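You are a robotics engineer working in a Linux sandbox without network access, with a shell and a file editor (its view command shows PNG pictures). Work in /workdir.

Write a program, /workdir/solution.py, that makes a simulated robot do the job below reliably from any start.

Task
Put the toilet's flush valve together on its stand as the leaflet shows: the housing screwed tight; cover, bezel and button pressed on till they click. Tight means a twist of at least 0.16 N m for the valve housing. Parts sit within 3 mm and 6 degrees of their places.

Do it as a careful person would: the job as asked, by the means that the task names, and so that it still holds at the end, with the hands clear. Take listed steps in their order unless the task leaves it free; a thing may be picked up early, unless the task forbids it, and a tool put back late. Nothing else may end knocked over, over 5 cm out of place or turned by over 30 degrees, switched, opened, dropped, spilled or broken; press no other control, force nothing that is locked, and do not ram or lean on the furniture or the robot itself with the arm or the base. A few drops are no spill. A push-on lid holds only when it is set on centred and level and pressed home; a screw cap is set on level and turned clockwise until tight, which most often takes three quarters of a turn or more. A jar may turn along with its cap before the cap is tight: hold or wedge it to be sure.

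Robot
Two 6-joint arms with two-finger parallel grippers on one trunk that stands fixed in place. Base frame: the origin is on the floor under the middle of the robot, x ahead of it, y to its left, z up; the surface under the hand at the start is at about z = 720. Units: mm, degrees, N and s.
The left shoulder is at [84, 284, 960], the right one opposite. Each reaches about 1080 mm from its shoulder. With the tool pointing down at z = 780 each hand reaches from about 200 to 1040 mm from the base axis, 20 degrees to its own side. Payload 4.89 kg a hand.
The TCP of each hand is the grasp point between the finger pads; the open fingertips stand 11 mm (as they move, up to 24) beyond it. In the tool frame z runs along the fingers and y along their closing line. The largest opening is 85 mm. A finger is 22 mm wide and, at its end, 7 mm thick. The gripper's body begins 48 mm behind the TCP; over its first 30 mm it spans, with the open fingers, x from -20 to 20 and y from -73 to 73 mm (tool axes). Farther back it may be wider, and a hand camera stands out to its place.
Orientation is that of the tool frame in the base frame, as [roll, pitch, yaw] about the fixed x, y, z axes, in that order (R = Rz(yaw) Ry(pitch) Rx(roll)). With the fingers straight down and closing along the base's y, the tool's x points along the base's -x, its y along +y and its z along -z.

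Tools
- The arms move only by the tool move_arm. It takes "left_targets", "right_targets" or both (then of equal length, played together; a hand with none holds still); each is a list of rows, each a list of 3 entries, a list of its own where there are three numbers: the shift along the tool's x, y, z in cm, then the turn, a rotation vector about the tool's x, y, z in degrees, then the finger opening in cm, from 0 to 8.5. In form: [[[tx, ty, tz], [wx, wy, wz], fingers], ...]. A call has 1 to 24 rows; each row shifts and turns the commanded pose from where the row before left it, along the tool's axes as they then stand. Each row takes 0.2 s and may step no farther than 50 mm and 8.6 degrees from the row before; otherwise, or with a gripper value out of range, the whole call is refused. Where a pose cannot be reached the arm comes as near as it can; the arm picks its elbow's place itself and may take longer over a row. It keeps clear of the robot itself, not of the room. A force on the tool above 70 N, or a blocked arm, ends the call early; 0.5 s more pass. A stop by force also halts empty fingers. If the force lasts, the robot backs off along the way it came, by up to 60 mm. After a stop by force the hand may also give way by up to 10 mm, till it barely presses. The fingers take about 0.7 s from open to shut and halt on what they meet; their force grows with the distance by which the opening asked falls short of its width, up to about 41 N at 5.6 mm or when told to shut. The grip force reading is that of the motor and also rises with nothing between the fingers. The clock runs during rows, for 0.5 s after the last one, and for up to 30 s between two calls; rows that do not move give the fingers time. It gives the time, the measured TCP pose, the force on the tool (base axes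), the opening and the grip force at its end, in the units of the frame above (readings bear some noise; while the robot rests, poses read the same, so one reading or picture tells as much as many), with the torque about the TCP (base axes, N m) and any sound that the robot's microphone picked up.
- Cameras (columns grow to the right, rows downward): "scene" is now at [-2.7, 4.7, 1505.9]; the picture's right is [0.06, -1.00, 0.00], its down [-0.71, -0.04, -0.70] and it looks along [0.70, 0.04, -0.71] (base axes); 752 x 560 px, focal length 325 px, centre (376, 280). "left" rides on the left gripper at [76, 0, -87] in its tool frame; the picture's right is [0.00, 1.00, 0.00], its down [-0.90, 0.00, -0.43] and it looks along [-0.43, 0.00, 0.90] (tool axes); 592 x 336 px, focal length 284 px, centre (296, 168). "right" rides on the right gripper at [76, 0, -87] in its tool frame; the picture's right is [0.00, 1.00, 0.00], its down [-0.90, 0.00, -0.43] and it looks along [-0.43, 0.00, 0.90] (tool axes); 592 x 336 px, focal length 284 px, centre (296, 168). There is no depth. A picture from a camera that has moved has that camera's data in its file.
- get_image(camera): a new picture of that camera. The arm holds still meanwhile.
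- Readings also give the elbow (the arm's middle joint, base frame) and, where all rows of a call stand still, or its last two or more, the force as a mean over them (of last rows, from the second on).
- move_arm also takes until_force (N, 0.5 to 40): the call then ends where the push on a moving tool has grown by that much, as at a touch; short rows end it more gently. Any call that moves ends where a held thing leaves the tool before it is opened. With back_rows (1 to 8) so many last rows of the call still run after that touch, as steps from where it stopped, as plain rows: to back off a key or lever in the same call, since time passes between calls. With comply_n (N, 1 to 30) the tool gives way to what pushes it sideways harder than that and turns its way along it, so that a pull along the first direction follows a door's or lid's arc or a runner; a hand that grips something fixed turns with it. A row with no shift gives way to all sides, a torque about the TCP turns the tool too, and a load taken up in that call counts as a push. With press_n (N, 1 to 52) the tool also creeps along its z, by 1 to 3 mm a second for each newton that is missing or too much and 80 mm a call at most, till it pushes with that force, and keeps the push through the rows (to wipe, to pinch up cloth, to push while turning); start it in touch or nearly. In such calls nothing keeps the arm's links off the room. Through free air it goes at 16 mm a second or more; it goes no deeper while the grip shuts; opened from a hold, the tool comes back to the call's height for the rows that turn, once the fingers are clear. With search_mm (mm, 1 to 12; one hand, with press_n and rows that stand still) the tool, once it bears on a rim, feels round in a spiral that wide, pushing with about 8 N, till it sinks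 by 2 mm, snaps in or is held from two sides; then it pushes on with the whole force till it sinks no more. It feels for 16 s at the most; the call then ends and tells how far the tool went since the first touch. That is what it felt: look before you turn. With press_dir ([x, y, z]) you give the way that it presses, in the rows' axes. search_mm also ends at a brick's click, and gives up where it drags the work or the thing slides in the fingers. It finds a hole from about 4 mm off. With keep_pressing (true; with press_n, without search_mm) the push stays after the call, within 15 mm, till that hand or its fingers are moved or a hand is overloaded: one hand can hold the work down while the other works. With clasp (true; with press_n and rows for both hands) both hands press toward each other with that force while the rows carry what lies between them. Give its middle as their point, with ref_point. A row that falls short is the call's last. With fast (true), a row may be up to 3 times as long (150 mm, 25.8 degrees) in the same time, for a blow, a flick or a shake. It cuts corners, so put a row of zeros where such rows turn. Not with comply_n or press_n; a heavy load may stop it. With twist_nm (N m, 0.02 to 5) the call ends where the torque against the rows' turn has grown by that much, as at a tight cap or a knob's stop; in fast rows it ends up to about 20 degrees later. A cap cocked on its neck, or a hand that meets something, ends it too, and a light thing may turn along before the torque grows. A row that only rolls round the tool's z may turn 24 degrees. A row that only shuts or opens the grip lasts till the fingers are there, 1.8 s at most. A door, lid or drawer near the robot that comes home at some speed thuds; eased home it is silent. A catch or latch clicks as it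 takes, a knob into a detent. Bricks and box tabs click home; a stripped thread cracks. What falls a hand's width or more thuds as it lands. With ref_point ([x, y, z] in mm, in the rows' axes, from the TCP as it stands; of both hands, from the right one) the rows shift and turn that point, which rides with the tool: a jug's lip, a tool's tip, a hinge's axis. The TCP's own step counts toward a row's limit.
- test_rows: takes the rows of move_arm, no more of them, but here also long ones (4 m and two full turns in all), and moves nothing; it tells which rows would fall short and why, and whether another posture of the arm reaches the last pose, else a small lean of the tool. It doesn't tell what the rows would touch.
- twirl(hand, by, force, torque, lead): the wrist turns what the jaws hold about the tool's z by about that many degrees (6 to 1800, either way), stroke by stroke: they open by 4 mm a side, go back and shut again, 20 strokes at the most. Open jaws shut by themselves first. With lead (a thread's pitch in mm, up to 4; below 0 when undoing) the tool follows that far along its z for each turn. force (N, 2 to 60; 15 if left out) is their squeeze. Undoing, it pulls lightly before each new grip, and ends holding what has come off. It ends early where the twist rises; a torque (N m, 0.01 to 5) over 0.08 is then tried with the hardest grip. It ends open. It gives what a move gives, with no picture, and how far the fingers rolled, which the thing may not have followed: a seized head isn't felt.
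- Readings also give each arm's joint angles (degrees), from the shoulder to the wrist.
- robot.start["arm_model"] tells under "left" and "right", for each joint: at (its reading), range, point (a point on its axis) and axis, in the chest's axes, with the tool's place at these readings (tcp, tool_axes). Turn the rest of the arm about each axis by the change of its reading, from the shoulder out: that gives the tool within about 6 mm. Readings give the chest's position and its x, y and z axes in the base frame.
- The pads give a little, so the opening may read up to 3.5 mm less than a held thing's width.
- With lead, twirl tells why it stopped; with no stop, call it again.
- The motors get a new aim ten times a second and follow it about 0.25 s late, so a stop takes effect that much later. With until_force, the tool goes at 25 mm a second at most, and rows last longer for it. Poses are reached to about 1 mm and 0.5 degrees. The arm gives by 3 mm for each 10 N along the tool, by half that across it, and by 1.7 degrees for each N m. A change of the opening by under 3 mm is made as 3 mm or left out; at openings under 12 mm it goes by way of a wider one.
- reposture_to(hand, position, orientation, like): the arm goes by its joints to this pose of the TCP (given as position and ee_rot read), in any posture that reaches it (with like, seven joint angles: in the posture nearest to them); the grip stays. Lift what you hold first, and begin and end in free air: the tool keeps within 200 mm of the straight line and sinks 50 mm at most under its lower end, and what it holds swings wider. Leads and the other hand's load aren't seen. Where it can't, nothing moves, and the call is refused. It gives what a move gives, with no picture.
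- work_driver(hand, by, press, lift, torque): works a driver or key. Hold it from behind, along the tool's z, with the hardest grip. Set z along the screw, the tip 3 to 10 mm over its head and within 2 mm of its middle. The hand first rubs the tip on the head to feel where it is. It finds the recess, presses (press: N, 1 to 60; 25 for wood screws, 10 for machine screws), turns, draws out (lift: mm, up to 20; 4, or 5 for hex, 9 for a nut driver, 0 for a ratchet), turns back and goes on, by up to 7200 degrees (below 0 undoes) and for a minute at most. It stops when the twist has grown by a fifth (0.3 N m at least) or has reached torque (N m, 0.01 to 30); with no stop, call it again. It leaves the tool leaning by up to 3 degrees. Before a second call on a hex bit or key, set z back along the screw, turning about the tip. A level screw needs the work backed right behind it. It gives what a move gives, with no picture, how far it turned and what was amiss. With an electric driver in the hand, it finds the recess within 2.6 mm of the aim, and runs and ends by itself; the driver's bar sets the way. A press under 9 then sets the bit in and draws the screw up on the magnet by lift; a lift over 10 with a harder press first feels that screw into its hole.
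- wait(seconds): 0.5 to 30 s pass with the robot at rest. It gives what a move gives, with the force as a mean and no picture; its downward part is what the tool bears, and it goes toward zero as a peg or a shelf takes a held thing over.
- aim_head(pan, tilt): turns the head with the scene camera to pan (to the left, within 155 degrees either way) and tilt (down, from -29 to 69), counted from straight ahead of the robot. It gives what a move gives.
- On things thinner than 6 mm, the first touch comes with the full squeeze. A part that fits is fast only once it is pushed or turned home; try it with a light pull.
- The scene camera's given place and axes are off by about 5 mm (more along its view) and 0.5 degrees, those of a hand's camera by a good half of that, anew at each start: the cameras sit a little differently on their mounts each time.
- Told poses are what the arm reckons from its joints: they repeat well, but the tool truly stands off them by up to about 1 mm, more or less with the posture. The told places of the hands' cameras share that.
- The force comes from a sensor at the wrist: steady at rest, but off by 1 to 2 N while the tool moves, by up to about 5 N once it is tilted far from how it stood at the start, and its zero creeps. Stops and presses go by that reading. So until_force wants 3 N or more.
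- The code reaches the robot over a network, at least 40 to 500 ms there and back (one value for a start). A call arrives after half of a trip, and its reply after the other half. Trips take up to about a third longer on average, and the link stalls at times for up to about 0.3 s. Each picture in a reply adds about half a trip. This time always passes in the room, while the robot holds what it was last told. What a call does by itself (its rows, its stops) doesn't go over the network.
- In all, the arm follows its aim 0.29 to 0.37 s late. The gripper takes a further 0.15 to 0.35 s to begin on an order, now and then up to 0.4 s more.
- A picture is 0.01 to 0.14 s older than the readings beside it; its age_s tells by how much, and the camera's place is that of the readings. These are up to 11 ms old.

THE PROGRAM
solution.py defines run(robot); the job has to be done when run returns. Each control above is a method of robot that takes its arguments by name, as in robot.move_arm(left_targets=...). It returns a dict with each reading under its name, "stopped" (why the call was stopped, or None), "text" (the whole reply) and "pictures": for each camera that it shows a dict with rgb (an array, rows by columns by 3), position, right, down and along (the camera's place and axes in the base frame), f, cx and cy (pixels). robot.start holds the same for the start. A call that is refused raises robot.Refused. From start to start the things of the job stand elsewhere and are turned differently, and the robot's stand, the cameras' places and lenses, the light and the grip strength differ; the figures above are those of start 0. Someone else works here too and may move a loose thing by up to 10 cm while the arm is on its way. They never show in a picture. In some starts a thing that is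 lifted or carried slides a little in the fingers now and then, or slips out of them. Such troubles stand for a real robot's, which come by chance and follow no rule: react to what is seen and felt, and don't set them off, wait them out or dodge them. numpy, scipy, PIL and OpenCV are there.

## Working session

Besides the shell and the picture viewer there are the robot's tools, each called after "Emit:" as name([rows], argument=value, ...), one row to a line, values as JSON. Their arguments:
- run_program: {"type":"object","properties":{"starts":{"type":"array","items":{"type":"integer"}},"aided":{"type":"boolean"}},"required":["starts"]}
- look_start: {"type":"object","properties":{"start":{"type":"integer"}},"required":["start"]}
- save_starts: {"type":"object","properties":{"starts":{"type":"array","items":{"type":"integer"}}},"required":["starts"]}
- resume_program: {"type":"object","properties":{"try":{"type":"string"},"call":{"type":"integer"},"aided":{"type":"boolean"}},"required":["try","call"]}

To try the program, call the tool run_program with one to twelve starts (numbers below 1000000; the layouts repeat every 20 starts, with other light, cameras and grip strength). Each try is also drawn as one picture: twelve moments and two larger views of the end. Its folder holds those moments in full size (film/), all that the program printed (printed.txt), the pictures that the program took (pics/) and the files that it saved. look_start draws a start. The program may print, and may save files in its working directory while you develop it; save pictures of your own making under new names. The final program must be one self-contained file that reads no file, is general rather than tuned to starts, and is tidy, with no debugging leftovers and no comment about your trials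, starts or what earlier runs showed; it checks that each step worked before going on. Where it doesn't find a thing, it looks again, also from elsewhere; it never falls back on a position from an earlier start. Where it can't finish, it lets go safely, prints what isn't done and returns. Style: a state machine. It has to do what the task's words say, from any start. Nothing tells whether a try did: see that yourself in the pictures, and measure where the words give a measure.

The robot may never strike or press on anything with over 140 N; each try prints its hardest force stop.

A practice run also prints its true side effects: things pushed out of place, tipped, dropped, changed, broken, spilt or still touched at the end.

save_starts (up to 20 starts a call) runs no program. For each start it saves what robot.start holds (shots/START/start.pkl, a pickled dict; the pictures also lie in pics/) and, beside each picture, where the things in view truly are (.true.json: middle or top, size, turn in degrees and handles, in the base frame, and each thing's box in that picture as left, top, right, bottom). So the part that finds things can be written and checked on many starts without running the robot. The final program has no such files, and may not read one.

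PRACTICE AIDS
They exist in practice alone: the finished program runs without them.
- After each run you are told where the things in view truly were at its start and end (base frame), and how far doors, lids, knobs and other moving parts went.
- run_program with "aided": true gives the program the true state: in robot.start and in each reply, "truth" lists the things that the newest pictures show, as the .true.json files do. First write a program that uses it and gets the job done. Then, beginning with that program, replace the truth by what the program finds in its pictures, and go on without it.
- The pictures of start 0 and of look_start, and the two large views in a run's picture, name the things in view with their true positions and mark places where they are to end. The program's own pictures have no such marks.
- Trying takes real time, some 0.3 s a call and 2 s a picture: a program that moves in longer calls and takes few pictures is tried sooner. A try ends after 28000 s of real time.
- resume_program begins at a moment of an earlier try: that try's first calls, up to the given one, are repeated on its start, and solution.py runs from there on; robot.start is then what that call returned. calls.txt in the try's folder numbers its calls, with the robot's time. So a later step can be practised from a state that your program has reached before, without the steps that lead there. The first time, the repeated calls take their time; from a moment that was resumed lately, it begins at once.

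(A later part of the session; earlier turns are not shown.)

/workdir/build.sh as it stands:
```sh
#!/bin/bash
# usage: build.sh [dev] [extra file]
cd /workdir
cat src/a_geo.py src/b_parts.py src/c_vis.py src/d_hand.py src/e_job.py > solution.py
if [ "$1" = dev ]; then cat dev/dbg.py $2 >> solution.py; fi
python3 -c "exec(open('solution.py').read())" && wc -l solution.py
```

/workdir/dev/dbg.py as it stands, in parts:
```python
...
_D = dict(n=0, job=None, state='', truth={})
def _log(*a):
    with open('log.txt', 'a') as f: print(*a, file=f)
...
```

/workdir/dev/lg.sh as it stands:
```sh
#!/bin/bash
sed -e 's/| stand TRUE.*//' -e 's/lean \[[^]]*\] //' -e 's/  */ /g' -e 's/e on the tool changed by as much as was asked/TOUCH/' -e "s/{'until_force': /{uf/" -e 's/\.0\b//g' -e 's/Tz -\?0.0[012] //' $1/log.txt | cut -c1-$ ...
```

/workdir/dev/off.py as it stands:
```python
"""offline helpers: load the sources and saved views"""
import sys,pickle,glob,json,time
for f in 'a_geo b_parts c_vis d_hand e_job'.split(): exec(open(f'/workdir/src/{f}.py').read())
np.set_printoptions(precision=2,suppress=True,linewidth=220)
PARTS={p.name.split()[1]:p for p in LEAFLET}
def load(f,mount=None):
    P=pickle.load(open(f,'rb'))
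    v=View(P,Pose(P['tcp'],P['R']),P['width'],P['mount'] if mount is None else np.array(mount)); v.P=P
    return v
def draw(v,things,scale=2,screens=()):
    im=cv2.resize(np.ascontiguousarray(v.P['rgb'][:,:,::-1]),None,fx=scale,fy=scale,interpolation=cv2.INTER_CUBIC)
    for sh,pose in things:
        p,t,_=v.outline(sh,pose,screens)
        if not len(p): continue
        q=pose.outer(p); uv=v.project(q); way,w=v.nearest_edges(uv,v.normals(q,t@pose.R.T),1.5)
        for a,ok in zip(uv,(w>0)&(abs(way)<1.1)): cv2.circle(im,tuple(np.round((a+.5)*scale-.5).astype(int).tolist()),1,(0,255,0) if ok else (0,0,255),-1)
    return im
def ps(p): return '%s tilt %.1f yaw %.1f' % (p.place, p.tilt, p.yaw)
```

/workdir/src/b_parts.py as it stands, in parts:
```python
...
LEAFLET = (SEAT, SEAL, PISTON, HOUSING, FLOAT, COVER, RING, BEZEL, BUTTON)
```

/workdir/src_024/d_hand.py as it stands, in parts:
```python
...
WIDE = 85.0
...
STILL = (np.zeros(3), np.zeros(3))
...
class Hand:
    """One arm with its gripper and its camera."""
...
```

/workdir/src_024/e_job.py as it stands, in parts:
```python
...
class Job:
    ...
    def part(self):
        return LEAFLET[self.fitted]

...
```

```bash
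cd /workdir && export OMP_NUM_THREADS=1 OPENBLAS_NUM_THREADS=1 && python3 dev/t4.py near runs/022* | cut -c1-150; python3 dev/t4.py far runs/022* | cut -c1-170; cat dev/x_tumble.py dev/x_jam.py
```

```text
start10/v012_far_seat.pkl          tilt 180 | 0.83 t177.6 [ 0.4  0.1 -1.3] | 0.49 t162.3 [ 4.4 -0.3 -0.2] | 0.35 t152.2 [7.2 2.2 0.5] 7.0s
start10/v019_far_float.pkl         tilt 180 | 0.88 t  0.3 [ 1.1  0.2 -0.4] | 0.90 t179.2 [ 1.1  0.2 -1.1] | 0.46 t 20.8 [ 6.7  0.7 -2.2] 4.6s
start10/v026_far_ring.pkl          tilt   0 | 0.86 t  1.0 [ 1.2  0.4 -0.3] | 0.93 t179.3 [ 1.3  0.3 -1.1] | 0.58 t152.2 [0.7 0.4 1.4] 3.7s
start10/v033_far_seal.pkl          tilt 180 | 0.97 t  1.0 [ 0.5  0.5 -0.4] | 0.97 t178.7 [ 0.4  0.5 -0.4] 3.0s
start10/v040_far_piston.pkl        tilt  98 | 0.85 t 97.8 [-0.1  0.7 -0.5] | 0.46 t 81.2 [ 0.4  0.3 -0. ] | 0.35 t 69.0 [-11.4   7.2  -2. ] 12.2s
start14/v012_far_seat.pkl          tilt   0 | 0.60 t  2.7 [ 0.4 -1.3 -0. ] | 0.36 t 19.5 [-4.8 -2.8  1.4] | 0.33 t175.9 [ 0.1 -2.1  0.6] 7.9s
start14/v022_far_float.pkl         tilt 180 | 0.86 t179.8 [-0.5 -0.2 -0.7] | 0.74 t  1.4 [-0.8  0.1  0.2] | 0.37 t 41.1 [ 2.8 -8.3  1.6] 4.7s
start14/v029_far_ring.pkl          tilt 180 | 0.88 t179.0 [-0.3 -0.8 -0.8] | 0.74 t  2.9 [-0.5 -0.5  0.1] 3.8s
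start14/v043_far_piston.pkl        tilt  98 | 0.87 t 98.0 [ 0.4  0.3 -0.2] | 0.47 t 82.0 [ 7.4 -4.1 -1.6] 12.4s
start14/v050_far_housing.pkl       tilt  90 | 0.85 t 90.2 [ 1.3  0.6 -0.1] | 0.51 t 79.2 [-0.5  2.1 -1. ] | 0.36 t 56.7 [ 4.7 -2.8  4.6] 6.6s
start14/v057_far_cover.pkl         tilt 180 | 0.83 t179.1 [ 1.   0.6 -0.6] | 0.75 t  0.7 [ 0.7  0.8 -0.3] | 0.46 t162.4 [0.4 1.2 1.1] 5.6s
start14/v064_far_bezel.pkl         tilt   0 | 0.76 t  1.0 [0.2 0.6 0.2] | 0.62 t 12.3 [0.6 0.2 0.5] | 0.60 t 23.1 [ 1.8 -1.   0.3] 5.0s
start14/v071_far_button.pkl        tilt   0 | 0.84 t  2.5 [0.5 0.5 0.4] | 0.88 t175.9 [ 0.6  0.5 -0.6] | 0.58 t159.0 [ 0.6 -0.1  1.3] 3.2s
start5/v012_far_seat.pkl           tilt   0 | 0.77 t  0.7 [ 0.2  0.1 -0.2] | 0.47 t 10.9 [ 3.4  3.4 -3.9] | 0.36 t136.2 [-1.4  0.2  3.9] 7.8s
start5/v019_far_float.pkl          tilt   0 | 0.84 t  0.5 [ 0.3 -0.2 -0.2] | 0.92 t179.4 [ 0.3 -0.3 -0.8] | 0.47 t159.9 [ 5.9 -0.7 -2.9] 4.8s
start5/v026_far_ring.pkl           tilt   0 | 0.95 t179.4 [ 0.3  0.6 -1.1] | 0.84 t  1.3 [ 0.2  0.7 -0.4] 3.7s
start5/v033_far_seal.pkl           tilt 180 | 0.94 t179.8 [ 1.  -0.1 -0.2] | 0.92 t  0.2 [ 1.1 -0.1 -0.1] | 0.70 t168.6 [ 0.9 -0.5  0.9] 3.2s
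start5/v040_far_piston.pkl         tilt  90 | 0.82 t 90.1 [ 0.  -0.9 -0.1] | 0.33 t 71.1 [-0.6 -0.5  4.4] | 0.32 t109.1 [-4.6 10.8  1.5] 16.9s
start5/v047_far_housing.pkl        tilt  90 | 0.86 t 90.1 [-0.5 -1.2 -0.2] | 0.47 t 77.2 [ 0.1 -1.8 -1.7] | 0.45 t105.4 [ 0.9 -7.2 -3.3] 6.8s
start5/v054_far_cover.pkl          tilt 180 | 0.87 t179.7 [-0.9 -1.3 -0.3] | 0.80 t  0.4 [-1.  -1.2  0. ] | 0.49 t163.0 [-1.  -0.5  0.9] 5.9s
start10/v012_far_seat.pkl          vis 0 tilt 180 seeds px [166] | 0.67 t137 d216 1.3s
start10/v019_far_float.pkl         vis 1 tilt 180 seeds px [2] | 0.93 t179 d  0 0.7s
start10/v026_far_ring.pkl          vis 1 tilt   0 seeds px [2] | 0.85 t 20 d  5 0.6s
start10/v033_far_seal.pkl          vis 1 tilt 180 seeds px [0] | 0.99 t  2 d  6 0.5s
start10/v040_far_piston.pkl        vis 1 tilt  98 seeds px [179] | 0.06 t128 d203 1.3s
start14/v012_far_seat.pkl          vis 1 tilt   0 seeds px [9, 194, 300] | 0.76 t  1 d  4 | 0.38 t 50 d236 | 0.24 t 91 d265 3.5s
start14/v022_far_float.pkl         vis 1 tilt 180 seeds px [1] | 0.89 t168 d  3 0.7s
start14/v029_far_ring.pkl          vis 1 tilt 180 seeds px [0] | 0.97 t166 d  1 0.6s
start14/v036_far_seal.pkl          vis 0 tilt   0 seeds px [] 0.0s
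start14/v043_far_piston.pkl        vis 1 tilt  98 seeds px [7] | 0.87 t 98 d  1 2.4s
start14/v050_far_housing.pkl       vis 1 tilt  90 seeds px [3] | 0.69 t125 d 10 1.0s
start14/v057_far_cover.pkl         vis 1 tilt 180 seeds px [214, 2] | 0.57 t133 d252 | 0.88 t180 d  1 1.7s
start14/v064_far_bezel.pkl         vis 1 tilt   0 seeds px [197, 74, 4, 305] | 0.62 t 89 d246 | 0.69 t 68 d 86 | 0.79 t 45 d 15 2.5s
start14/v071_far_button.pkl        vis 1 tilt   0 seeds px [153, 3, 131] | 0.71 t129 d145 | 0.74 t  2 d  5 | 0.48 t125 d150 1.7s
start5/v012_far_seat.pkl           vis 1 tilt   0 seeds px [248] | 0.53 t128 d276 1.0s
start5/v019_far_float.pkl          vis 1 tilt   0 seeds px [2] | 0.92 t179 d  1 0.7s
start5/v026_far_ring.pkl           vis 1 tilt   0 seeds px [0] | 0.97 t  2 d  1 0.6s
start5/v033_far_seal.pkl           vis 0 tilt 180 seeds px [] 0.0s
start5/v040_far_piston.pkl         vis 1 tilt  90 seeds px [34] | 0.92 t 90 d  1 2.2s
start5/v047_far_housing.pkl        vis 1 tilt  90 seeds px [6, 305, 205] | 0.90 t 89 d  2 | 0.31 t113 d281 | 0.34 t 97 d224 2.6s
start5/v054_far_cover.pkl          vis 1 tilt 180 seeds px [94, 3, 296] | 0.66 t 98 d 80 | 0.89 t179 d  2 | 0.42 t149 d325 2.6s

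def run(robot):
    import random
    J=Job(robot); _D['job']=J
    state=State.SURVEY
    while state is not State.SEEK: state=getattr(J,state.name.lower())()
    rnd=random.Random(int(J.stand.place[0]+J.stand.place[1]))
    J.assembly=lambda *a,**k: []
    sx,sy=J.stand.place[:2]
    order=[0,4,6,1,2,3,5,7,8]
    for n,k in enumerate(order):
        J.fitted=k; J.counts.clear(); J.refuted=[]
        st=State.SEEK
        for _ in range(6):
            st=getattr(J,st.name.lower())()
            if st in (State.CARRY,State.GIVE_UP): break
        if st is not State.CARRY: continue
        h=J.hand; o=h.outward
        yaw=rnd.uniform(40,110)*rnd.choice([-1,1]); R0=attitude(yaw)
        lean=rnd.choice([70,85,100,100])
        spot=np.array([sx-rnd.uniform(130,230), sy+o*(40+75*(n%4 if o>0 else n-4)), TABLE+(125 if lean>90 else 105)])
        R=attitude(yaw,R0[:,1]*lean*1.0)
        if R[2,0]<0: R=attitude(yaw,-R0[:,1]*lean)
        try:
            h.travel(Pose(at_height(spot,TRAVEL),attitude(yaw)))
            h.move(Pose(at_height(spot,TRAVEL+20),R),within=10); h.move(Pose(spot,R),within=10)
        except Mishap as e: _log('mishap',e)
        h.set_opening(WIDE); J.hold=None; J.loose.pop(J.part,None)
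        h.move(Pose(at_height(h.pose.place,TRAVEL+20),h.pose.R),within=10)
        h.move(Pose(at_height(spot,TRAVEL+20),FINGERS_DOWN),within=10)
        _D['state']='far'; _D['truth'].pop(J.part.name,None)
        J.look_from(spot[:2])
        t=_D['truth'].get(J.part.name)
        if not t: _log('not in view'); continue
        c=np.array(t['centre'])
        _D['state']='near'
        for y in (0,70,-70):
            try: h.move(Pose(at_height(c,TABLE+115),attitude(y)),within=10); h.look()
            except Mishap as e: _log('mishap',e)
        h.move(Pose(at_height(c,TRAVEL),FINGERS_DOWN),within=10)

def run(robot):
    J=Job(robot); _D['job']=J; h=J.hands[1]; h.opening=50.0
    h.play([STILL]*2)
    start=h.pose
    def again():
        h.ease_off(); h.move(Pose(start.place+UP*7,start.R),stride=10); h.feel(-UP*20)
    _log('comply')
    try: h.play([STILL]*8,press_n=12,comply_n=1)
    except robot.Refused as e: _log('refused',e)
    again()
    _log('press 15'); h.play([STILL]*5,press_n=15)
    _log('press 25'); h.play([STILL]*5,press_n=25)
    again()
    _log('wiggle')
    for a in (1.2,1.2,-3.6,-1.2,-1.2):
        h.roll(a,1.2,press_n=10)
        if h.pose.place[2]<772: break
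    h.ease_off()
```

```bash
cd /workdir && grep -h -B2 -A0 -E "RECOVER" runs/01[89]*/log.txt runs/020*/log.txt runs/02[34]*/log.txt | sed -e 's/lean \[[^]]*\] //' -e 's/  */ /g' | cut -c1-230; cat runs/020*/printed.txt | sort | uniq -c | sort -rn | head -40
```

```text
CARRY rubber seal
 97.2 l n7 w6 -> [644.1 110.1 835.5] yaw 0.1 F [ 0. 0.1 -0.4] Tz 0.00 w 4.8 w 2 (left hand): the held thing left the tool TRUE [644.0, 92.0, 739.0] yaw -89.0 tilt 0 z [737.0, 742.0]
RECOVER rubber seal
--
CARRY rubber seal
 126.9 l n7 w6 -> [638.1 0. 844.3] yaw 0.1 F [ 0.1 0.1 -0.5] Tz 0.01 w 6.7 w 5 (left hand): the held thing left the tool thud TRUE [642.0, 58.0, 731.0] yaw -102.0 tilt 0 z [729.0, 734.0]
RECOVER rubber seal
--
CARRY spacer ring
 354.9 l n11 w30 -> [668.3 92.5 916. ] yaw -0.2 F [0.5 0.9 0.1] Tz 0.00 w 30.2 w 8 (left hand): the held thing left the tool thud TRUE [644.0, 190.0, 735.0] yaw -45.0 tilt 0 z [729.0, 741.0]
RECOVER spacer ring
--
CARRY valve seat
 190.1 l n4 w50 -> [734.7 69.9 845.1] yaw -8.1 F [ 0. -0.1 -0.6] Tz 0.02 w 50.5 w 4 (left hand): the held thing left the tool TRUE [735.0, 70.0, 764.0] yaw -85.0 tilt 13 z [732.0, 796.0]
RECOVER valve seat
--
 stand True [735.32 69.5 720. ] tilt 0.0 yaw -0.6 0.94
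 216.0 l n2 w6 -> [736.7 87.5 810.6] yaw 0.1 F [ 0.3 0.2 -0.1] Tz 0.03 w 4.9 w 2 (left hand): the held thing left the tool TRUE [737.0, 85.0, 785.0] yaw -81.0 tilt 23 z [772.0, 797.0]
RECOVER rubber seal
--
 stand True [635.58 119. 720. ] tilt 0.0 yaw -2.9 0.79
 74.6 l n3 w50 -> [636.6 120. 785.6] yaw -6.1 F [-0.4 0.4 2.8] Tz 0.02 w 49.7 w 3 (left hand): the held thing left the tool TRUE [635.0, 120.0, 757.0] yaw -91.0 tilt 0 z [734.0, 780.0]
RECOVER valve seat
--
GRIP button bezel
 1603.1 l n8 w72 -> [315.4 393.4 812.6] yaw 19.9 F [0.8 1.1 0.7] Tz 0.01 w 72.0 TRUE [458.0, -138.0, 746.0] yaw 180.0 tilt 90 z [717.0, 775.0]
RECOVER button bezel
     10 valve seat: fitted
      8 valve piston: fitted
      8 valve housing: fitted
      8 valve float: fitted
      8 valve cover: fitted
      8 valve cover: clicked
      8 spacer ring: fitted
      8 rubber seal: fitted
      8 flush button: fitted
      8 flush button: clicked
      8 button bezel: fitted
      8 button bezel: clicked
      8 The flush valve is put together.
      3 rubber seal: slipped out of the fingers
      2 valve seat: slipped out of the fingers
      2 carry: stopped in row 2 (left hand): the held thing left the tool; the commanded pose is now the measured one
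      2 Not done: valve seat, rubber seal, valve piston, valve housing, valve float, valve cover, spacer ring, button bezel, flush button
      2 Not done: rubber seal, valve piston, valve housing, valve float, valve cover, spacer ring, button bezel, flush button
      1 valve housing: tight at 0.90 N m after 546 degrees
      1 valve housing: tight at 0.76 N m after 545 degrees
      1 valve housing: tight at 0.70 N m after 543 degrees
      1 valve housing: tight at 0.34 N m after 537 degrees
      1 valve housing: tight at 0.31 N m after 536 degrees
      1 valve housing: tight at 0.30 N m after 541 degrees
      1 valve housing: tight at 0.30 N m after 540 degrees
      1 valve housing: tight at 0.30 N m after 536 degrees
      1 spacer ring: slipped out of the fingers
      1 carry: stopped in row 8 (left hand): the held thing left the tool; the commanded pose is now the measured one
      1 carry: stopped in row 5 (left hand): the held thing left the tool; the commanded pose is now the measured one
      1 carry: stopped in row 4 (left hand): the held thing left the tool; the commanded pose is now the measured one
      1 carry: stopped in row 3 (left hand): the held thing left the tool; the commanded pose is now the measured one
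```

```bash
cd /workdir && cat > dev/x_drop.py <<'EOF'

import random as _rnd
_play3 = Hand.play
def _play_drop(self, steps, **o):
    J = _D['job']
    if _D['state'] == 'carry' and J.hold and self is J.hand:
        if 'plan' not in _D:
            r = _D['rnd'] = _rnd.Random(int(1000 * J.bench[0]))
            _D['plan'] = {p: r.choice(['mid', 'mid', 'late', 'late', 'over', 'low', 'low']) for p in LEAFLET}
            _log('PLAN', list(_D['plan'].values()))
        how, n = _D['plan'].get(J.part), len(steps)
        k = None
        if n > 4 and how == 'mid': k = _D['rnd'].randrange(0, max(n - 5, 1))
        if n > 4 and how == 'late': k = _D['rnd'].randrange(max(n - 6, 0), n - 3)
        if n > 4 and how == 'over': k = n - 2
        if n <= 4 and how == 'low': k = 0
        if k is not None:
            del _D['plan'][J.part]
            _log('DROP', J.part.name, how, k, n)
            rows = [[(s / 10).tolist(), t.tolist(), (self.opening if i < k else min(WIDE, J.width + 14)) / 10] for i, (s, t) in enumerate((list(steps) + [STILL] * 3)[:k + 4])]
            self.reply = self.robot.move_arm(**{f"{self.side}_targets": rows})
            _play3(self, [STILL] * 3)
            self.reply = dict(self.reply, stopped='forced drop')
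            return True
    return _play3(self, steps, **o)
Hand.play = _play_drop
EOF
./build.sh dev dev/x_drop.py
```

```text
1333 solution.py
```

Emit:
run_program(starts=[16,17,18,19,20,21], aided=true)

```text
start 16: the program ran to its end; ended at 1180 s after 517 calls; force stops 0; side effects: none; picture: runs/025_start16/film.png
truly, at the start (base frame, mm): valve stand middle [635.0, -80.0, 732.0], turned -90.0 degrees; valve seat middle [725.0, 90.0, 752.0], turned -90.0 degrees; rubber seal middle [620.0, 90.0, 739.0], turned -90.0 degrees; valve piston middle [737.0, -240.0, 787.0], turned -90.0 degrees; valve float middle [725.0, 190.0, 744.0], turned -90.0 degrees; spacer ring middle [620.0, 190.0, 735.0], turned -90.0 degrees; valve housing middle [739.0, -364.0, 758.0], turned -90.0 degrees; valve cover middle [611.0, -364.0, 744.0], turned -90.0 degrees; button bezel middle [611.0, -236.0, 742.0], turned -90.0 degrees; flush button middle [675.0, -296.0, 738.0], turned -90.0 degrees; seal board middle [675.0, 140.0, 728.0], turned -90.0 degrees; housing board middle [675.0, -300.0, 734.0], turned -90.0 degrees; small towel middle [937.0, 385.0, 742.0], its own corners [[907.0, 383.0, 723.0], [821.0, 321.0, 751.0], [868.0, 346.0, 779.0], [1025.0, 513.0, 728.0]], 26% lying open
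truly, at the end (base frame, mm): valve stand middle [635.0, -80.0, 732.0], turned -90.0 degrees; valve seat middle [597.0, -58.0, 768.0], turned -127.0 degrees; valve piston middle [534.0, -21.0, 752.0], turned -127.0 degrees; spacer ring middle [460.0, 21.0, 726.0], turned -71.0 degrees; valve housing middle [566.0, -40.0, 761.0], turned 51.0 degrees; valve cover middle [534.0, -21.0, 752.0], turned -127.0 degrees; button bezel middle [463.0, -195.0, 733.0], turned 31.0 degrees; flush button middle [675.0, -296.0, 738.0], turned -90.0 degrees; housing board middle [675.0, -300.0, 734.0], turned -90.0 degrees; seal board middle [675.0, 140.0, 728.0], turned -90.0 degrees
carry: forced drop
valve seat: slipped out of the fingers
valve seat: fitted
carry: forced drop
rubber seal: slipped out of the fingers
rubber seal: fitted
carry: forced drop
valve piston: slipped out of the fingers
valve piston: fitted
carry: forced drop
valve housing: slipped out of the fingers
valve housing: tight at 0.27 N m
valve housing: fitted
carry: forced drop
valve float: slipped out of the fingers
valve float: fitted
carry: forced drop
valve cover: slipped out of the fingers
valve cover: clicked
valve cover: fitted
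carry: forced drop
spacer ring: slipped out of the fingers
spacer ring: fitted
carry: forced drop
button bezel: slipped out of the fingers
grip: the right hand cannot reach [ 616. -158.  798.]
Not done: button bezel, flush button

start 17: the program ran to its end; ended at 1075 s after 464 calls; force stops 0; side effects: none; picture: runs/025_start17/film.png
truly, at the start (base frame, mm): valve stand middle [665.0, 22.0, 732.0], turned -92.0 degrees; valve seat middle [775.0, 190.0, 752.0], turned -90.0 degrees; rubber seal middle [670.0, 190.0, 739.0], turned -90.0 degrees; valve piston middle [787.0, -140.0, 787.0], turned -90.0 degrees; valve float middle [775.0, 290.0, 744.0], turned -90.0 degrees; spacer ring middle [670.0, 290.0, 735.0], turned -90.0 degrees; valve housing middle [789.0, -264.0, 758.0], turned -90.0 degrees; valve cover middle [661.0, -264.0, 744.0], turned -90.0 degrees; button bezel middle [661.0, -136.0, 742.0], turned -90.0 degrees; flush button middle [725.0, -196.0, 738.0], turned -90.0 degrees; housing board middle [725.0, -200.0, 734.0], turned -90.0 degrees; seal board middle [725.0, 240.0, 728.0], turned -90.0 degrees
truly, at the end (base frame, mm): valve stand middle [665.0, 22.0, 732.0], turned -92.0 degrees; valve seat middle [665.0, 22.0, 757.0], turned -94.0 degrees; valve piston middle [666.0, 22.0, 820.0], turned -91.0 degrees; spacer ring middle [666.0, 22.0, 852.0], turned -89.0 degrees; valve housing middle [665.0, 22.0, 793.0], turned 90.0 degrees; valve cover middle [665.0, 22.0, 831.0], turned -113.0 degrees; button bezel middle [666.0, 22.0, 879.0], turned 103.0 degrees; flush button middle [666.0, 22.0, 892.0], turned -94.0 degrees; seal board middle [725.0, 240.0, 728.0], turned -90.0 degrees; housing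 board middle [725.0, -200.0, 734.0], turned -90.0 degrees
carry: forced drop
valve seat: slipped out of the fingers
valve seat: fitted
carry: forced drop
rubber seal: slipped out of the fingers
rubber seal: fitted
carry: forced drop
valve piston: slipped out of the fingers
valve piston: fitted
carry: forced drop
valve housing: slipped out of the fingers
valve housing: tight at 0.30 N m
valve housing: fitted
carry: forced drop
valve float: slipped out of the fingers
valve float: fitted
carry: forced drop
valve cover: slipped out of the fingers
valve cover: clicked
valve cover: fitted
carry: forced drop
spacer ring: slipped out of the fingers
spacer ring: fitted
carry: forced drop
button bezel: slipped out of the fingers
button bezel: clicked
button bezel: fitted
carry: forced drop
flush button: slipped out of the fingers
flush button: clicked
flush button: fitted
The flush valve is put together.

start 18: the program ran to its end; ended at 981 s after 400 calls; force stops 0; side effects: none; picture: runs/025_start18/film.png
truly, at the start (base frame, mm): valve stand middle [735.0, -30.0, 732.0], turned -90.0 degrees; valve seat middle [815.0, 143.0, 752.0], turned -89.0 degrees; rubber seal middle [710.0, 142.0, 739.0], turned -89.0 degrees; valve piston middle [837.0, -190.0, 787.0], turned -90.0 degrees; valve float middle [814.0, 243.0, 744.0], turned -89.0 degrees; spacer ring middle [709.0, 242.0, 735.0], turned -89.0 degrees; valve housing middle [839.0, -314.0, 758.0], turned -90.0 degrees; valve cover middle [711.0, -314.0, 744.0], turned -90.0 degrees; button bezel middle [711.0, -186.0, 742.0], turned -90.0 degrees; flush button middle [775.0, -246.0, 738.0], turned -90.0 degrees; seal board middle [764.0, 192.0, 728.0], turned -89.0 degrees; housing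 board middle [775.0, -250.0, 734.0], turned -90.0 degrees
truly, at the end (base frame, mm): valve stand middle [735.0, -30.0, 732.0], turned -90.0 degrees; valve seat middle [735.0, -30.0, 757.0], turned -92.0 degrees; valve piston middle [736.0, -30.0, 820.0], turned 53.0 degrees; spacer ring middle [736.0, -30.0, 852.0], turned -92.0 degrees; valve housing middle [735.0, -30.0, 793.0], turned -163.0 degrees; valve cover middle [735.0, -30.0, 831.0], turned -86.0 degrees; button bezel middle [736.0, -30.0, 879.0], turned -90.0 degrees; flush button middle [736.0, -30.0, 892.0], turned -95.0 degrees; housing board middle [775.0, -250.0, 734.0], turned -90.0 degrees; seal board middle [764.0, 192.0, 728.0], turned -89.0 degrees
carry: forced drop
valve seat: slipped out of the fingers
valve seat: fitted
carry: forced drop
rubber seal: slipped out of the fingers
rubber seal: fitted
carry: forced drop
valve piston: slipped out of the fingers
valve piston: fitted
carry: forced drop
valve housing: slipped out of the fingers
valve housing: tight at 0.29 N m
valve housing: fitted
carry: forced drop
valve float: slipped out of the fingers
valve float: fitted
carry: forced drop
valve cover: slipped out of the fingers
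valve cover: clicked
valve cover: fitted
carry: forced drop
spacer ring: slipped out of the fingers
spacer ring: fitted
carry: forced drop
button bezel: slipped out of the fingers
button bezel: clicked
button bezel: fitted
carry: forced drop
flush button: slipped out of the fingers
flush button: clicked
flush button: fitted
The flush valve is put together.

start 19: the program ran to its end; ended at 1334 s after 621 calls; force stops 0; side effects: none; picture: runs/025_start19/film.png
truly, at the start (base frame, mm): valve stand middle [685.0, -80.0, 732.0], turned -90.0 degrees; valve seat middle [775.0, 90.0, 752.0], turned -90.0 degrees; rubber seal middle [670.0, 90.0, 739.0], turned -90.0 degrees; valve piston middle [787.0, -240.0, 787.0], turned -90.0 degrees; valve float middle [775.0, 190.0, 744.0], turned -90.0 degrees; spacer ring middle [670.0, 190.0, 735.0], turned -90.0 degrees; valve housing middle [789.0, -364.0, 758.0], turned -90.0 degrees; valve cover middle [661.0, -364.0, 744.0], turned -90.0 degrees; button bezel middle [661.0, -236.0, 742.0], turned -90.0 degrees; flush button middle [725.0, -296.0, 738.0], turned -90.0 degrees; seal board middle [725.0, 140.0, 728.0], turned -90.0 degrees; housing board middle [725.0, -300.0, 734.0], turned -90.0 degrees; small towel middle [987.0, 385.0, 742.0], its own corners [[957.0, 383.0, 723.0], [871.0, 321.0, 751.0], [918.0, 346.0, 779.0], [1075.0, 513.0, 728.0]], 26% lying open; flush valve leaflet middle [1011.0, -69.0, 853.0], turned -88.0 degrees
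truly, at the end (base frame, mm): valve stand middle [685.0, -80.0, 732.0], turned -90.0 degrees; valve seat middle [653.0, -107.0, 769.0], turned 79.0 degrees; valve piston middle [590.0, -143.0, 752.0], turned -42.0 degrees; valve float middle [594.0, -140.0, 752.0], turned 90.0 degrees; spacer ring middle [539.0, -178.0, 726.0], turned -74.0 degrees; valve housing middle [622.0, -124.0, 761.0], turned 128.0 degrees; valve cover middle [590.0, -143.0, 752.0], turned -40.0 degrees; button bezel middle [512.0, -203.0, 738.0], turned 8.0 degrees; flush button middle [725.0, -296.0, 738.0], turned -90.0 degrees; housing board middle [725.0, -300.0, 734.0], turned -90.0 degrees; seal board middle [725.0, 140.0, 728.0], turned -90.0 degrees
carry: forced drop
valve seat: slipped out of the fingers
valve seat: fitted
carry: forced drop
rubber seal: slipped out of the fingers
rubber seal: fitted
carry: forced drop
valve piston: slipped out of the fingers
valve piston: fitted
carry: forced drop
valve housing: slipped out of the fingers
valve housing: tight at 0.26 N m
valve housing: fitted
carry: forced drop
valve float: slipped out of the fingers
valve float: fitted
carry: forced drop
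valve cover: slipped out of the fingers
valve cover: clicked
valve cover: fitted
carry: forced drop
spacer ring: slipped out of the fingers
spacer ring: fitted
carry: forced drop
set_down: stopped in row 5 (right hand): the held thing left the tool; the commanded pose is now the measured one
button bezel: slipped out of the fingers
Not done: button bezel, flush button

start 20: the program ran to its end; ended at 911 s after 444 calls; force stops 0; side effects: none; picture: runs/025_start20/film.png
truly, at the start (base frame, mm): valve stand middle [685.0, 120.0, 732.0], turned -90.0 degrees; valve seat middle [775.0, 290.0, 752.0], turned -90.0 degrees; rubber seal middle [670.0, 290.0, 739.0], turned -90.0 degrees; valve piston middle [787.0, -40.0, 787.0], turned -90.0 degrees; valve float middle [775.0, 390.0, 744.0], turned -90.0 degrees; spacer ring middle [670.0, 390.0, 735.0], turned -90.0 degrees; valve housing middle [789.0, -164.0, 758.0], turned -90.0 degrees; valve cover middle [661.0, -164.0, 744.0], turned -90.0 degrees; button bezel middle [661.0, -36.0, 742.0], turned -90.0 degrees; flush button middle [725.0, -96.0, 738.0], turned -90.0 degrees; housing board middle [725.0, -100.0, 734.0], turned -90.0 degrees; seal board middle [725.0, 340.0, 728.0], turned -90.0 degrees
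truly, at the end (base frame, mm): valve stand middle [685.0, 120.0, 732.0], turned -90.0 degrees; valve seat middle [646.0, 140.0, 769.0], turned -125.0 degrees; valve housing middle [616.0, 157.0, 761.0], turned 51.0 degrees; valve cover middle [584.0, 176.0, 752.0], turned -130.0 degrees; button bezel middle [506.0, 237.0, 733.0], turned 36.0 degrees; flush button middle [725.0, -96.0, 738.0], turned -90.0 degrees; seal board middle [725.0, 340.0, 728.0], turned -90.0 degrees; housing board middle [725.0, -100.0, 734.0], turned -90.0 degrees
carry: forced drop
valve seat: slipped out of the fingers
valve seat: fitted
carry: forced drop
rubber seal: slipped out of the fingers
rubber seal: fitted
carry: forced drop
valve piston: slipped out of the fingers
valve piston: fitted
carry: forced drop
valve housing: slipped out of the fingers
valve housing: tight at 0.29 N m
valve housing: fitted
carry: forced drop
valve float: slipped out of the fingers
valve float: fitted
carry: forced drop
valve cover: slipped out of the fingers
valve cover: clicked
valve cover: fitted
carry: forced drop
spacer ring: slipped out of the fingers
spacer ring: fitted
carry: forced drop
Not done: button bezel, flush button

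start 21: the program ran to its end; ended at 779 s after 415 calls; force stops 0; side effects: none; picture: runs/025_start21/film.png
truly, at the start (base frame, mm): valve stand middle [635.0, 70.0, 732.0], turned -90.0 degrees; valve seat middle [725.0, 240.0, 752.0], turned -90.0 degrees; rubber seal middle [620.0, 240.0, 739.0], turned -90.0 degrees; valve piston middle [737.0, -90.0, 787.0], turned -90.0 degrees; valve float middle [725.0, 340.0, 744.0], turned -90.0 degrees; spacer ring middle [620.0, 340.0, 735.0], turned -90.0 degrees; valve housing middle [739.0, -214.0, 758.0], turned -90.0 degrees; valve cover middle [611.0, -214.0, 744.0], turned -90.0 degrees; button bezel middle [611.0, -86.0, 742.0], turned -90.0 degrees; flush button middle [675.0, -146.0, 738.0], turned -90.0 degrees; seal board middle [675.0, 290.0, 728.0], turned -90.0 degrees; housing board middle [675.0, -150.0, 734.0], turned -90.0 degrees; small towel middle [937.0, 535.0, 742.0], its own corners [[907.0, 533.0, 723.0], [821.0, 471.0, 751.0], [868.0, 496.0, 779.0], [1025.0, 663.0, 728.0]], 26% lying open; flush valve leaflet middle [961.0, 77.0, 853.0], turned -92.0 degrees
truly, at the end (base frame, mm): valve stand middle [559.0, 84.0, 732.0], turned -93.0 degrees; valve seat middle [560.0, 84.0, 757.0], turned -94.0 degrees; spacer ring middle [560.0, 84.0, 852.0], turned 0.0 degrees; valve housing middle [560.0, 84.0, 793.0], turned 96.0 degrees; valve cover middle [560.0, 84.0, 831.0], turned -26.0 degrees; button bezel middle [560.0, 84.0, 879.0], turned -104.0 degrees; flush button middle [560.0, 84.0, 892.0], turned -53.0 degrees; seal board middle [675.0, 290.0, 728.0], turned -90.0 degrees; housing board middle [675.0, -150.0, 734.0], turned -90.0 degrees
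carry: forced drop
valve seat: slipped out of the fingers
valve seat: fitted
carry: forced drop
rubber seal: slipped out of the fingers
rubber seal: fitted
carry: forced drop
valve piston: fitted
carry: forced drop
valve housing: slipped out of the fingers
valve housing: tight at 0.30 N m
valve housing: fitted
carry: forced drop
valve float: slipped out of the fingers
valve float: fitted
carry: forced drop
valve cover: slipped out of the fingers
valve cover: clicked
valve cover: fitted
carry: forced drop
spacer ring: slipped out of the fingers
spacer ring: fitted
carry: forced drop
button bezel: slipped out of the fingers
button bezel: clicked
button bezel: fitted
carry: forced drop
flush button: slipped out of the fingers
flush button: clicked
flush button: fitted
The flush valve is put together.
```

```bash
cd /workdir && for s in 16 19 20; do echo "== $s"; grep PLAN runs/025_start$s/log.txt; dev/lg.sh runs/025_start$s 170 | awk '/DROP button bezel/{f=1} f{print; n++} n>36{exit}' | grep -v -E "^ ?[0-9.]+ [lr] n[0-9]+ w85 ->"; done
```

```text
== 16
PLAN ['mid', 'over', 'mid', 'low', 'mid', 'mid', 'late', 'late', 'over']
DROP button bezel late 4 9
 669.7 r n3 w45 -> [635.7 -78.9 917.4] yaw -0.1 F [-0.5 0.4 -0.5] Tz 0.05 w 44.6 TRUE [615, -189, 738] yaw -92 tilt 26 z [715, 762]
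RECOVER button bezel
 671 r n2 w45 -> [635.7 -78.9 917.5] yaw -0.1 F [-0.5 0.4 -0.5] Tz 0.04 w 44.6 TRUE [615, -189, 738] yaw -92 tilt 26 z [715, 762]
 672.8 r n2 w72 -> [635.7 -78.9 917.5] yaw -0.1 F [-0.5 0.3 -0.5] Tz 0.05 w 72.7 TRUE [615, -189, 738] yaw -92 tilt 26 z [715, 762]
 674.1 r n2 w72 -> [635.7 -78.9 917.5] yaw -0.1 F [-0.7 0.5 -0.4] Tz 0.04 w 72.7 TRUE [615, -189, 738] yaw -92 tilt 26 z [715, 762]
 675.6 r n3 w72 -> [635.8 -79.1 935.4] yaw -0.1 F [-0.2 0.6 -0.9] w 72.7 TRUE [615, -189, 738] yaw -92 tilt 26 z [715, 762]
CHECK button bezel
 PIC v080_check_bezel TRUE [615, -189, 738] yaw -92 tilt 26 z [715, 762] 
 stand True [636.2 -78.5 720. ] tilt 0 yaw 0.1 0.91
 check [635.82 -80.34 866.31] tilt 0.8 yaw 0.1 0.11
EXAMINE button bezel
 PIC v081_examine_bezel TRUE [615, -189, 738] yaw -92 tilt 26 z [715, 762] 
 PIC v082_examine_bezel TRUE [615, -189, 738] yaw -92 tilt 26 z [715, 762] 
 PIC v083_examine_bezel TRUE [615, -189, 738] yaw -92 tilt 26 z [715, 762] 
 tumbled 3 [636. -78. 880.] [619.8 -79.2 878.5] t172 0.27 | [636.7 -82.3 880.8] t145 0.25 | [623.7 -78.1 872.2] t163 0.23
SEEK button bezel
 PIC v084_seek_bezel TRUE [615, -189, 738] yaw -92 tilt 26 z [715, 762] 
 stand True [636.55 -78.68 720. ] tilt 0 yaw 0.1 0.92
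 stock button [ 674. -295. 729.] 0.97; bezel [ 615. -185. 727.] 0.53
 tumbled 1 [ 618. -187. 742.] [ 617.1 -188.3 731. ] t10 0.74 | [ 617.6 -189.6 732.5] t26 0.75 | [ 616.4 -189.9 730.6] t24 0.68
 tumbled 1 [603. -80. 742.] [621.2 -81.5 740.4] t122 0.70 | [619.4 -97.1 741.5] t69 0.62 | [615.1 -69.8 741.1] t105 0.59
 tumbled 1 [581. 41. 742.] 
 strays [array([ 617., -188., 742.]), array([621., -81., 742.])]
EXAMINE button bezel
 PIC v085_examine_bezel TRUE [615, -189, 738] yaw -92 tilt 26 z [715, 762] 
 PIC v086_examine_bezel TRUE [615, -189, 738] yaw -92 tilt 26 z [715, 762] 
 PIC v087_examine_bezel TRUE [615, -189, 738] yaw -92 tilt 26 z [715, 762] 
 tumbled 3 [ 617. -188. 742.] [ 614.7 -188. 738. ] t26 0.75 | [ 616.6 -188. 734.2] t14 0.53 | [ 615.7 -189.6 737.8] t39 0.48
== 19
PLAN ['mid', 'late', 'mid', 'low', 'over', 'over', 'late', 'low', 'low']
DROP button bezel low 0 2
 867.9 r n3 w45 -> [685.3 -78.5 910.7] yaw -0 F [ 0.8 -0.1 -0.4] w 52 TRUE [685, -80, 880] yaw -91 tilt 0 z [867, 893]
RECOVER button bezel
 869 r n2 w45 -> [685.3 -78.5 910.7] yaw -0 F [ 0.9 -0.1 -0.3] w 52 TRUE [685, -80, 880] yaw -91 tilt 0 z [867, 893]
CARRY button bezel
 870.4 r n3 w45 -> [685.1 -78.6 917.3] yaw -0 F [ 1. -0.5 -1.3] w 52 TRUE [685, -79, 887] yaw -91 tilt 1 z [874, 900]
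 PIC v112_carry_bezel TRUE [685, -79, 887] yaw -91 tilt 1 z [874, 900] 
 hold False [ 0.02 -0.62 28.38] axis [-0.01 -0.01 -1. ] 0.40 world [685.28 -79.32 888.92] tilt 0.2 yaw -0.1
RECOVER button bezel
 871.7 r n2 w45 -> [685.2 -78.6 917.3] yaw -0 F [ 0.7 -0.1 -1.1] w 52 TRUE [685, -79, 887] yaw -91 tilt 1 z [874, 900]
SET_DOWN button bezel
 873.3 r n18 w45 -> [ 628.5 -120.2 917.3] yaw -29.8 F [ 0.4 -0.1 -0.9] w 44.8 5 (right hand): the held thing left the tool TRUE [515, -176, 742] yaw -114 tilt 19 z [718, 
RECOVER button bezel
 874.4 r n2 w45 -> [ 628.5 -120.2 917.4] yaw -29.8 F [ 1.1 0. -1. ] w 44.8 TRUE [496, -219, 733] yaw -168 tilt 0 z [720, 746]
 875.9 r n2 w72 -> [ 628.5 -120.2 917.4] yaw -29.8 F [ 0.9 -0.1 -0.6] w 72 TRUE [496, -219, 733] yaw -168 tilt 0 z [720, 746]
 877.1 r n2 w72 -> [ 628.5 -120.2 917.4] yaw -29.8 F [ 0.9 -0.2 -0.6] w 72 TRUE [496, -219, 733] yaw -168 tilt 0 z [720, 746]
 878.4 r n3 w72 -> [ 628.6 -120.1 935. ] yaw -29.8 F [ 1.1 0.3 -0.8] w 72 TRUE [496, -219, 733] yaw -168 tilt 0 z [720, 746]
CHECK button bezel
 PIC v113_check_bezel TRUE [496, -219, 733] yaw -168 tilt 0 z [720, 746] 
 stand True [684.46 -80.2 720. ] tilt 0 yaw -0.2 0.70
 check [685.48 -79.58 866.05] tilt 0 yaw -0.2 0.00
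EXAMINE button bezel
 PIC v114_examine_bezel TRUE [496, -219, 733] yaw -168 tilt 0 z [720, 746] 
 PIC v115_examine_bezel TRUE [496, -219, 733] yaw -168 tilt 0 z [720, 746] 
 PIC v116_examine_bezel TRUE [496, -219, 733] yaw -168 tilt 0 z [720, 746] 
 tumbled 3 [684. -80. 880.] [666.1 -82.8 884.1] t89 0.14 | [673.7 -83.9 881.8] t107 0.05 | [672.2 -76. 884.5] t108 0.04
SEEK button bezel
 PIC v117_seek_bezel TRUE [496, -219, 733] yaw -168 tilt 0 z [720, 746] 
 stand True [684.6 -80.26 720. ] tilt 0 yaw -0.2 0.61
 stock button [ 724. -295. 730.] 0.94
 tumbled 1 [ 632. -123. 742.] [ 653.1 -112.9 751.8] t79 0.73 | [ 637. -122.2 751.7] t104 0.57 | [ 641.7 -135.8 754.9] t73 0.62
 strays [array([ 653., -113., 752.])]
== 20
PLAN ['over', 'over', 'mid', 'mid', 'late', 'low', 'late', 'low', 'mid']
DROP button bezel low 0 2
 597.1 l n3 w45 -> [686.6 119.6 908.6] yaw -0.2 F [-0.7 0. 0.6] w 51.5 TRUE [684, 120, 880] yaw -83 tilt 0 z [867, 893]
RECOVER button bezel
 598.2 l n2 w45 -> [686.6 119.6 908.6] yaw -0.2 F [-0.7 0. 0.7] w 51.5 TRUE [684, 120, 880] yaw -83 tilt 0 z [867, 893]
CARRY button bezel
 599.6 l n3 w45 -> [685.8 120.3 915.2] yaw -0.2 F [-0.9 -0.2 -0.4] w 51.5 TRUE [684, 120, 887] yaw -83 tilt 0 z [874, 900]
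 PIC v078_carry_bezel TRUE [684, 120, 887] yaw -83 tilt 0 z [874, 900] 
 hold False [ 0.1 0.01 26.94] axis [-0.02 -0. -1. ] 0.33 world [686.32 120.31 888.27] tilt 0.1 yaw -0
RECOVER button bezel
 601.2 l n2 w45 -> [685.8 120.3 915.1] yaw -0.2 F [-0.8 -0.3 -0.1] w 51.5 TRUE [684, 120, 887] yaw -83 tilt 0 z [874, 900]
SET_DOWN button bezel
 605.5 l n18 w45 -> [506.7 238.1 767.9] yaw -89.7 F [-0.6 0. 0.3] Tz 0.03 w 51.5 TRUE [506, 240, 739] yaw -172 tilt 0 z [726, 753]
 607.1 l n9 w45 {uf4} -> [507.2 238. 761.4] yaw -89.7 F [-0.6 0. 0. ] Tz 0.03 w 51.5 TOUCH TRUE [507, 240, 733] yaw -172 tilt 0 z [720, 746]
 608.7 l n2 w72 -> [507.2 238. 761.4] yaw -89.7 F [-0.8 0.2 0.6] Tz 0.03 w 72.3 TRUE [507, 240, 733] yaw -172 tilt 0 z [720, 746]
 610.5 l n5 w72 -> [506.6 239.4 831.3] yaw -89.7 F [-0.6 -0.1 -0.5] w 72.3 TRUE [507, 240, 733] yaw -172 tilt 0 z [720, 746]
 612.2 l n5 w72 -> [506.7 239.8 935.1] yaw -89.7 F [-0.4 -0.2 0.2] w 72.3 TRUE [507, 240, 733] yaw -172 tilt 0 z [720, 746]
EXAMINE button bezel
 PIC v079_examine_bezel TRUE [507, 240, 733] yaw -172 tilt 0 z [720, 746] 
 PIC v080_examine_bezel TRUE [507, 240, 733] yaw -172 tilt 0 z [720, 746] 
 PIC v081_examine_bezel TRUE [507, 240, 733] yaw -172 tilt 0 z [720, 746] 
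 tumbled 3 [507. 238. 747.] [508.7 239.9 730.9] t7 0.55 | [504.3 240.7 742.4] t144 0.48 | [504.9 240.2 737.8] t10 0.44
GRIP button bezel
 634.3 l n9 w72 -> [504.5 242.1 776.9] yaw -19.7 F [-0.2 0. 0.4] w 72.3 TRUE [507, 240, 733] yaw -172 tilt 0 z [720, 746]
 637.3 l n11 w72 {uf6} -> [506.9 241.2 746.8] yaw -19.7 F [-0.5 -0.1 0.7] Tz 0.03 w 72.3 TRUE [507, 240, 733] yaw -172 tilt 0 z [720, 746]
 639.7 l n2 w45 -> [506.9 241.2 747. ] yaw -19.7 F [-0.6 -0.3 0.8] Tz 0.03 w 51.5 TRUE [507, 241, 733] yaw -172 tilt 0 z [720, 746]
 PIC v082_grip_bezel TRUE [507, 241, 733] yaw -172 tilt 0 z [720, 746] 
 hold True [ 1.4 0.61 27.28] axis [-0.09 -0. -1. ] 0.64 world [508.74 240.89 719.74] tilt 1.5 yaw -89.8
CARRY button bezel
 642.9 l n10 w45 -> [684.7 118.8 914.9] yaw -0.3 F [-0.3 0.1 0.5] w 50.7 TRUE [685, 119, 901] yaw -147 tilt 1 z [887, 915]
 PIC v083_carry_bezel TRUE [685, 119, 901] yaw -147 tilt 1 z [887, 915] 
 hold True [ 1.81 0.7 26.82] axis [-0.12 -0. -0.99] 0.69 world [685.33 119.45 888.02] tilt 1.4 yaw -70.4
 stand True [685.87 121.54 720. ] tilt 0 yaw 0.1 0.71
 644.5 l n2 w45 -> [684.1 121.3 908.6] yaw 0.2 F [-0.1 -0.5 0.3] w 50.7 TRUE [684, 121, 895] yaw -147 tilt 0 z [882, 908]
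INSERT button bezel
```

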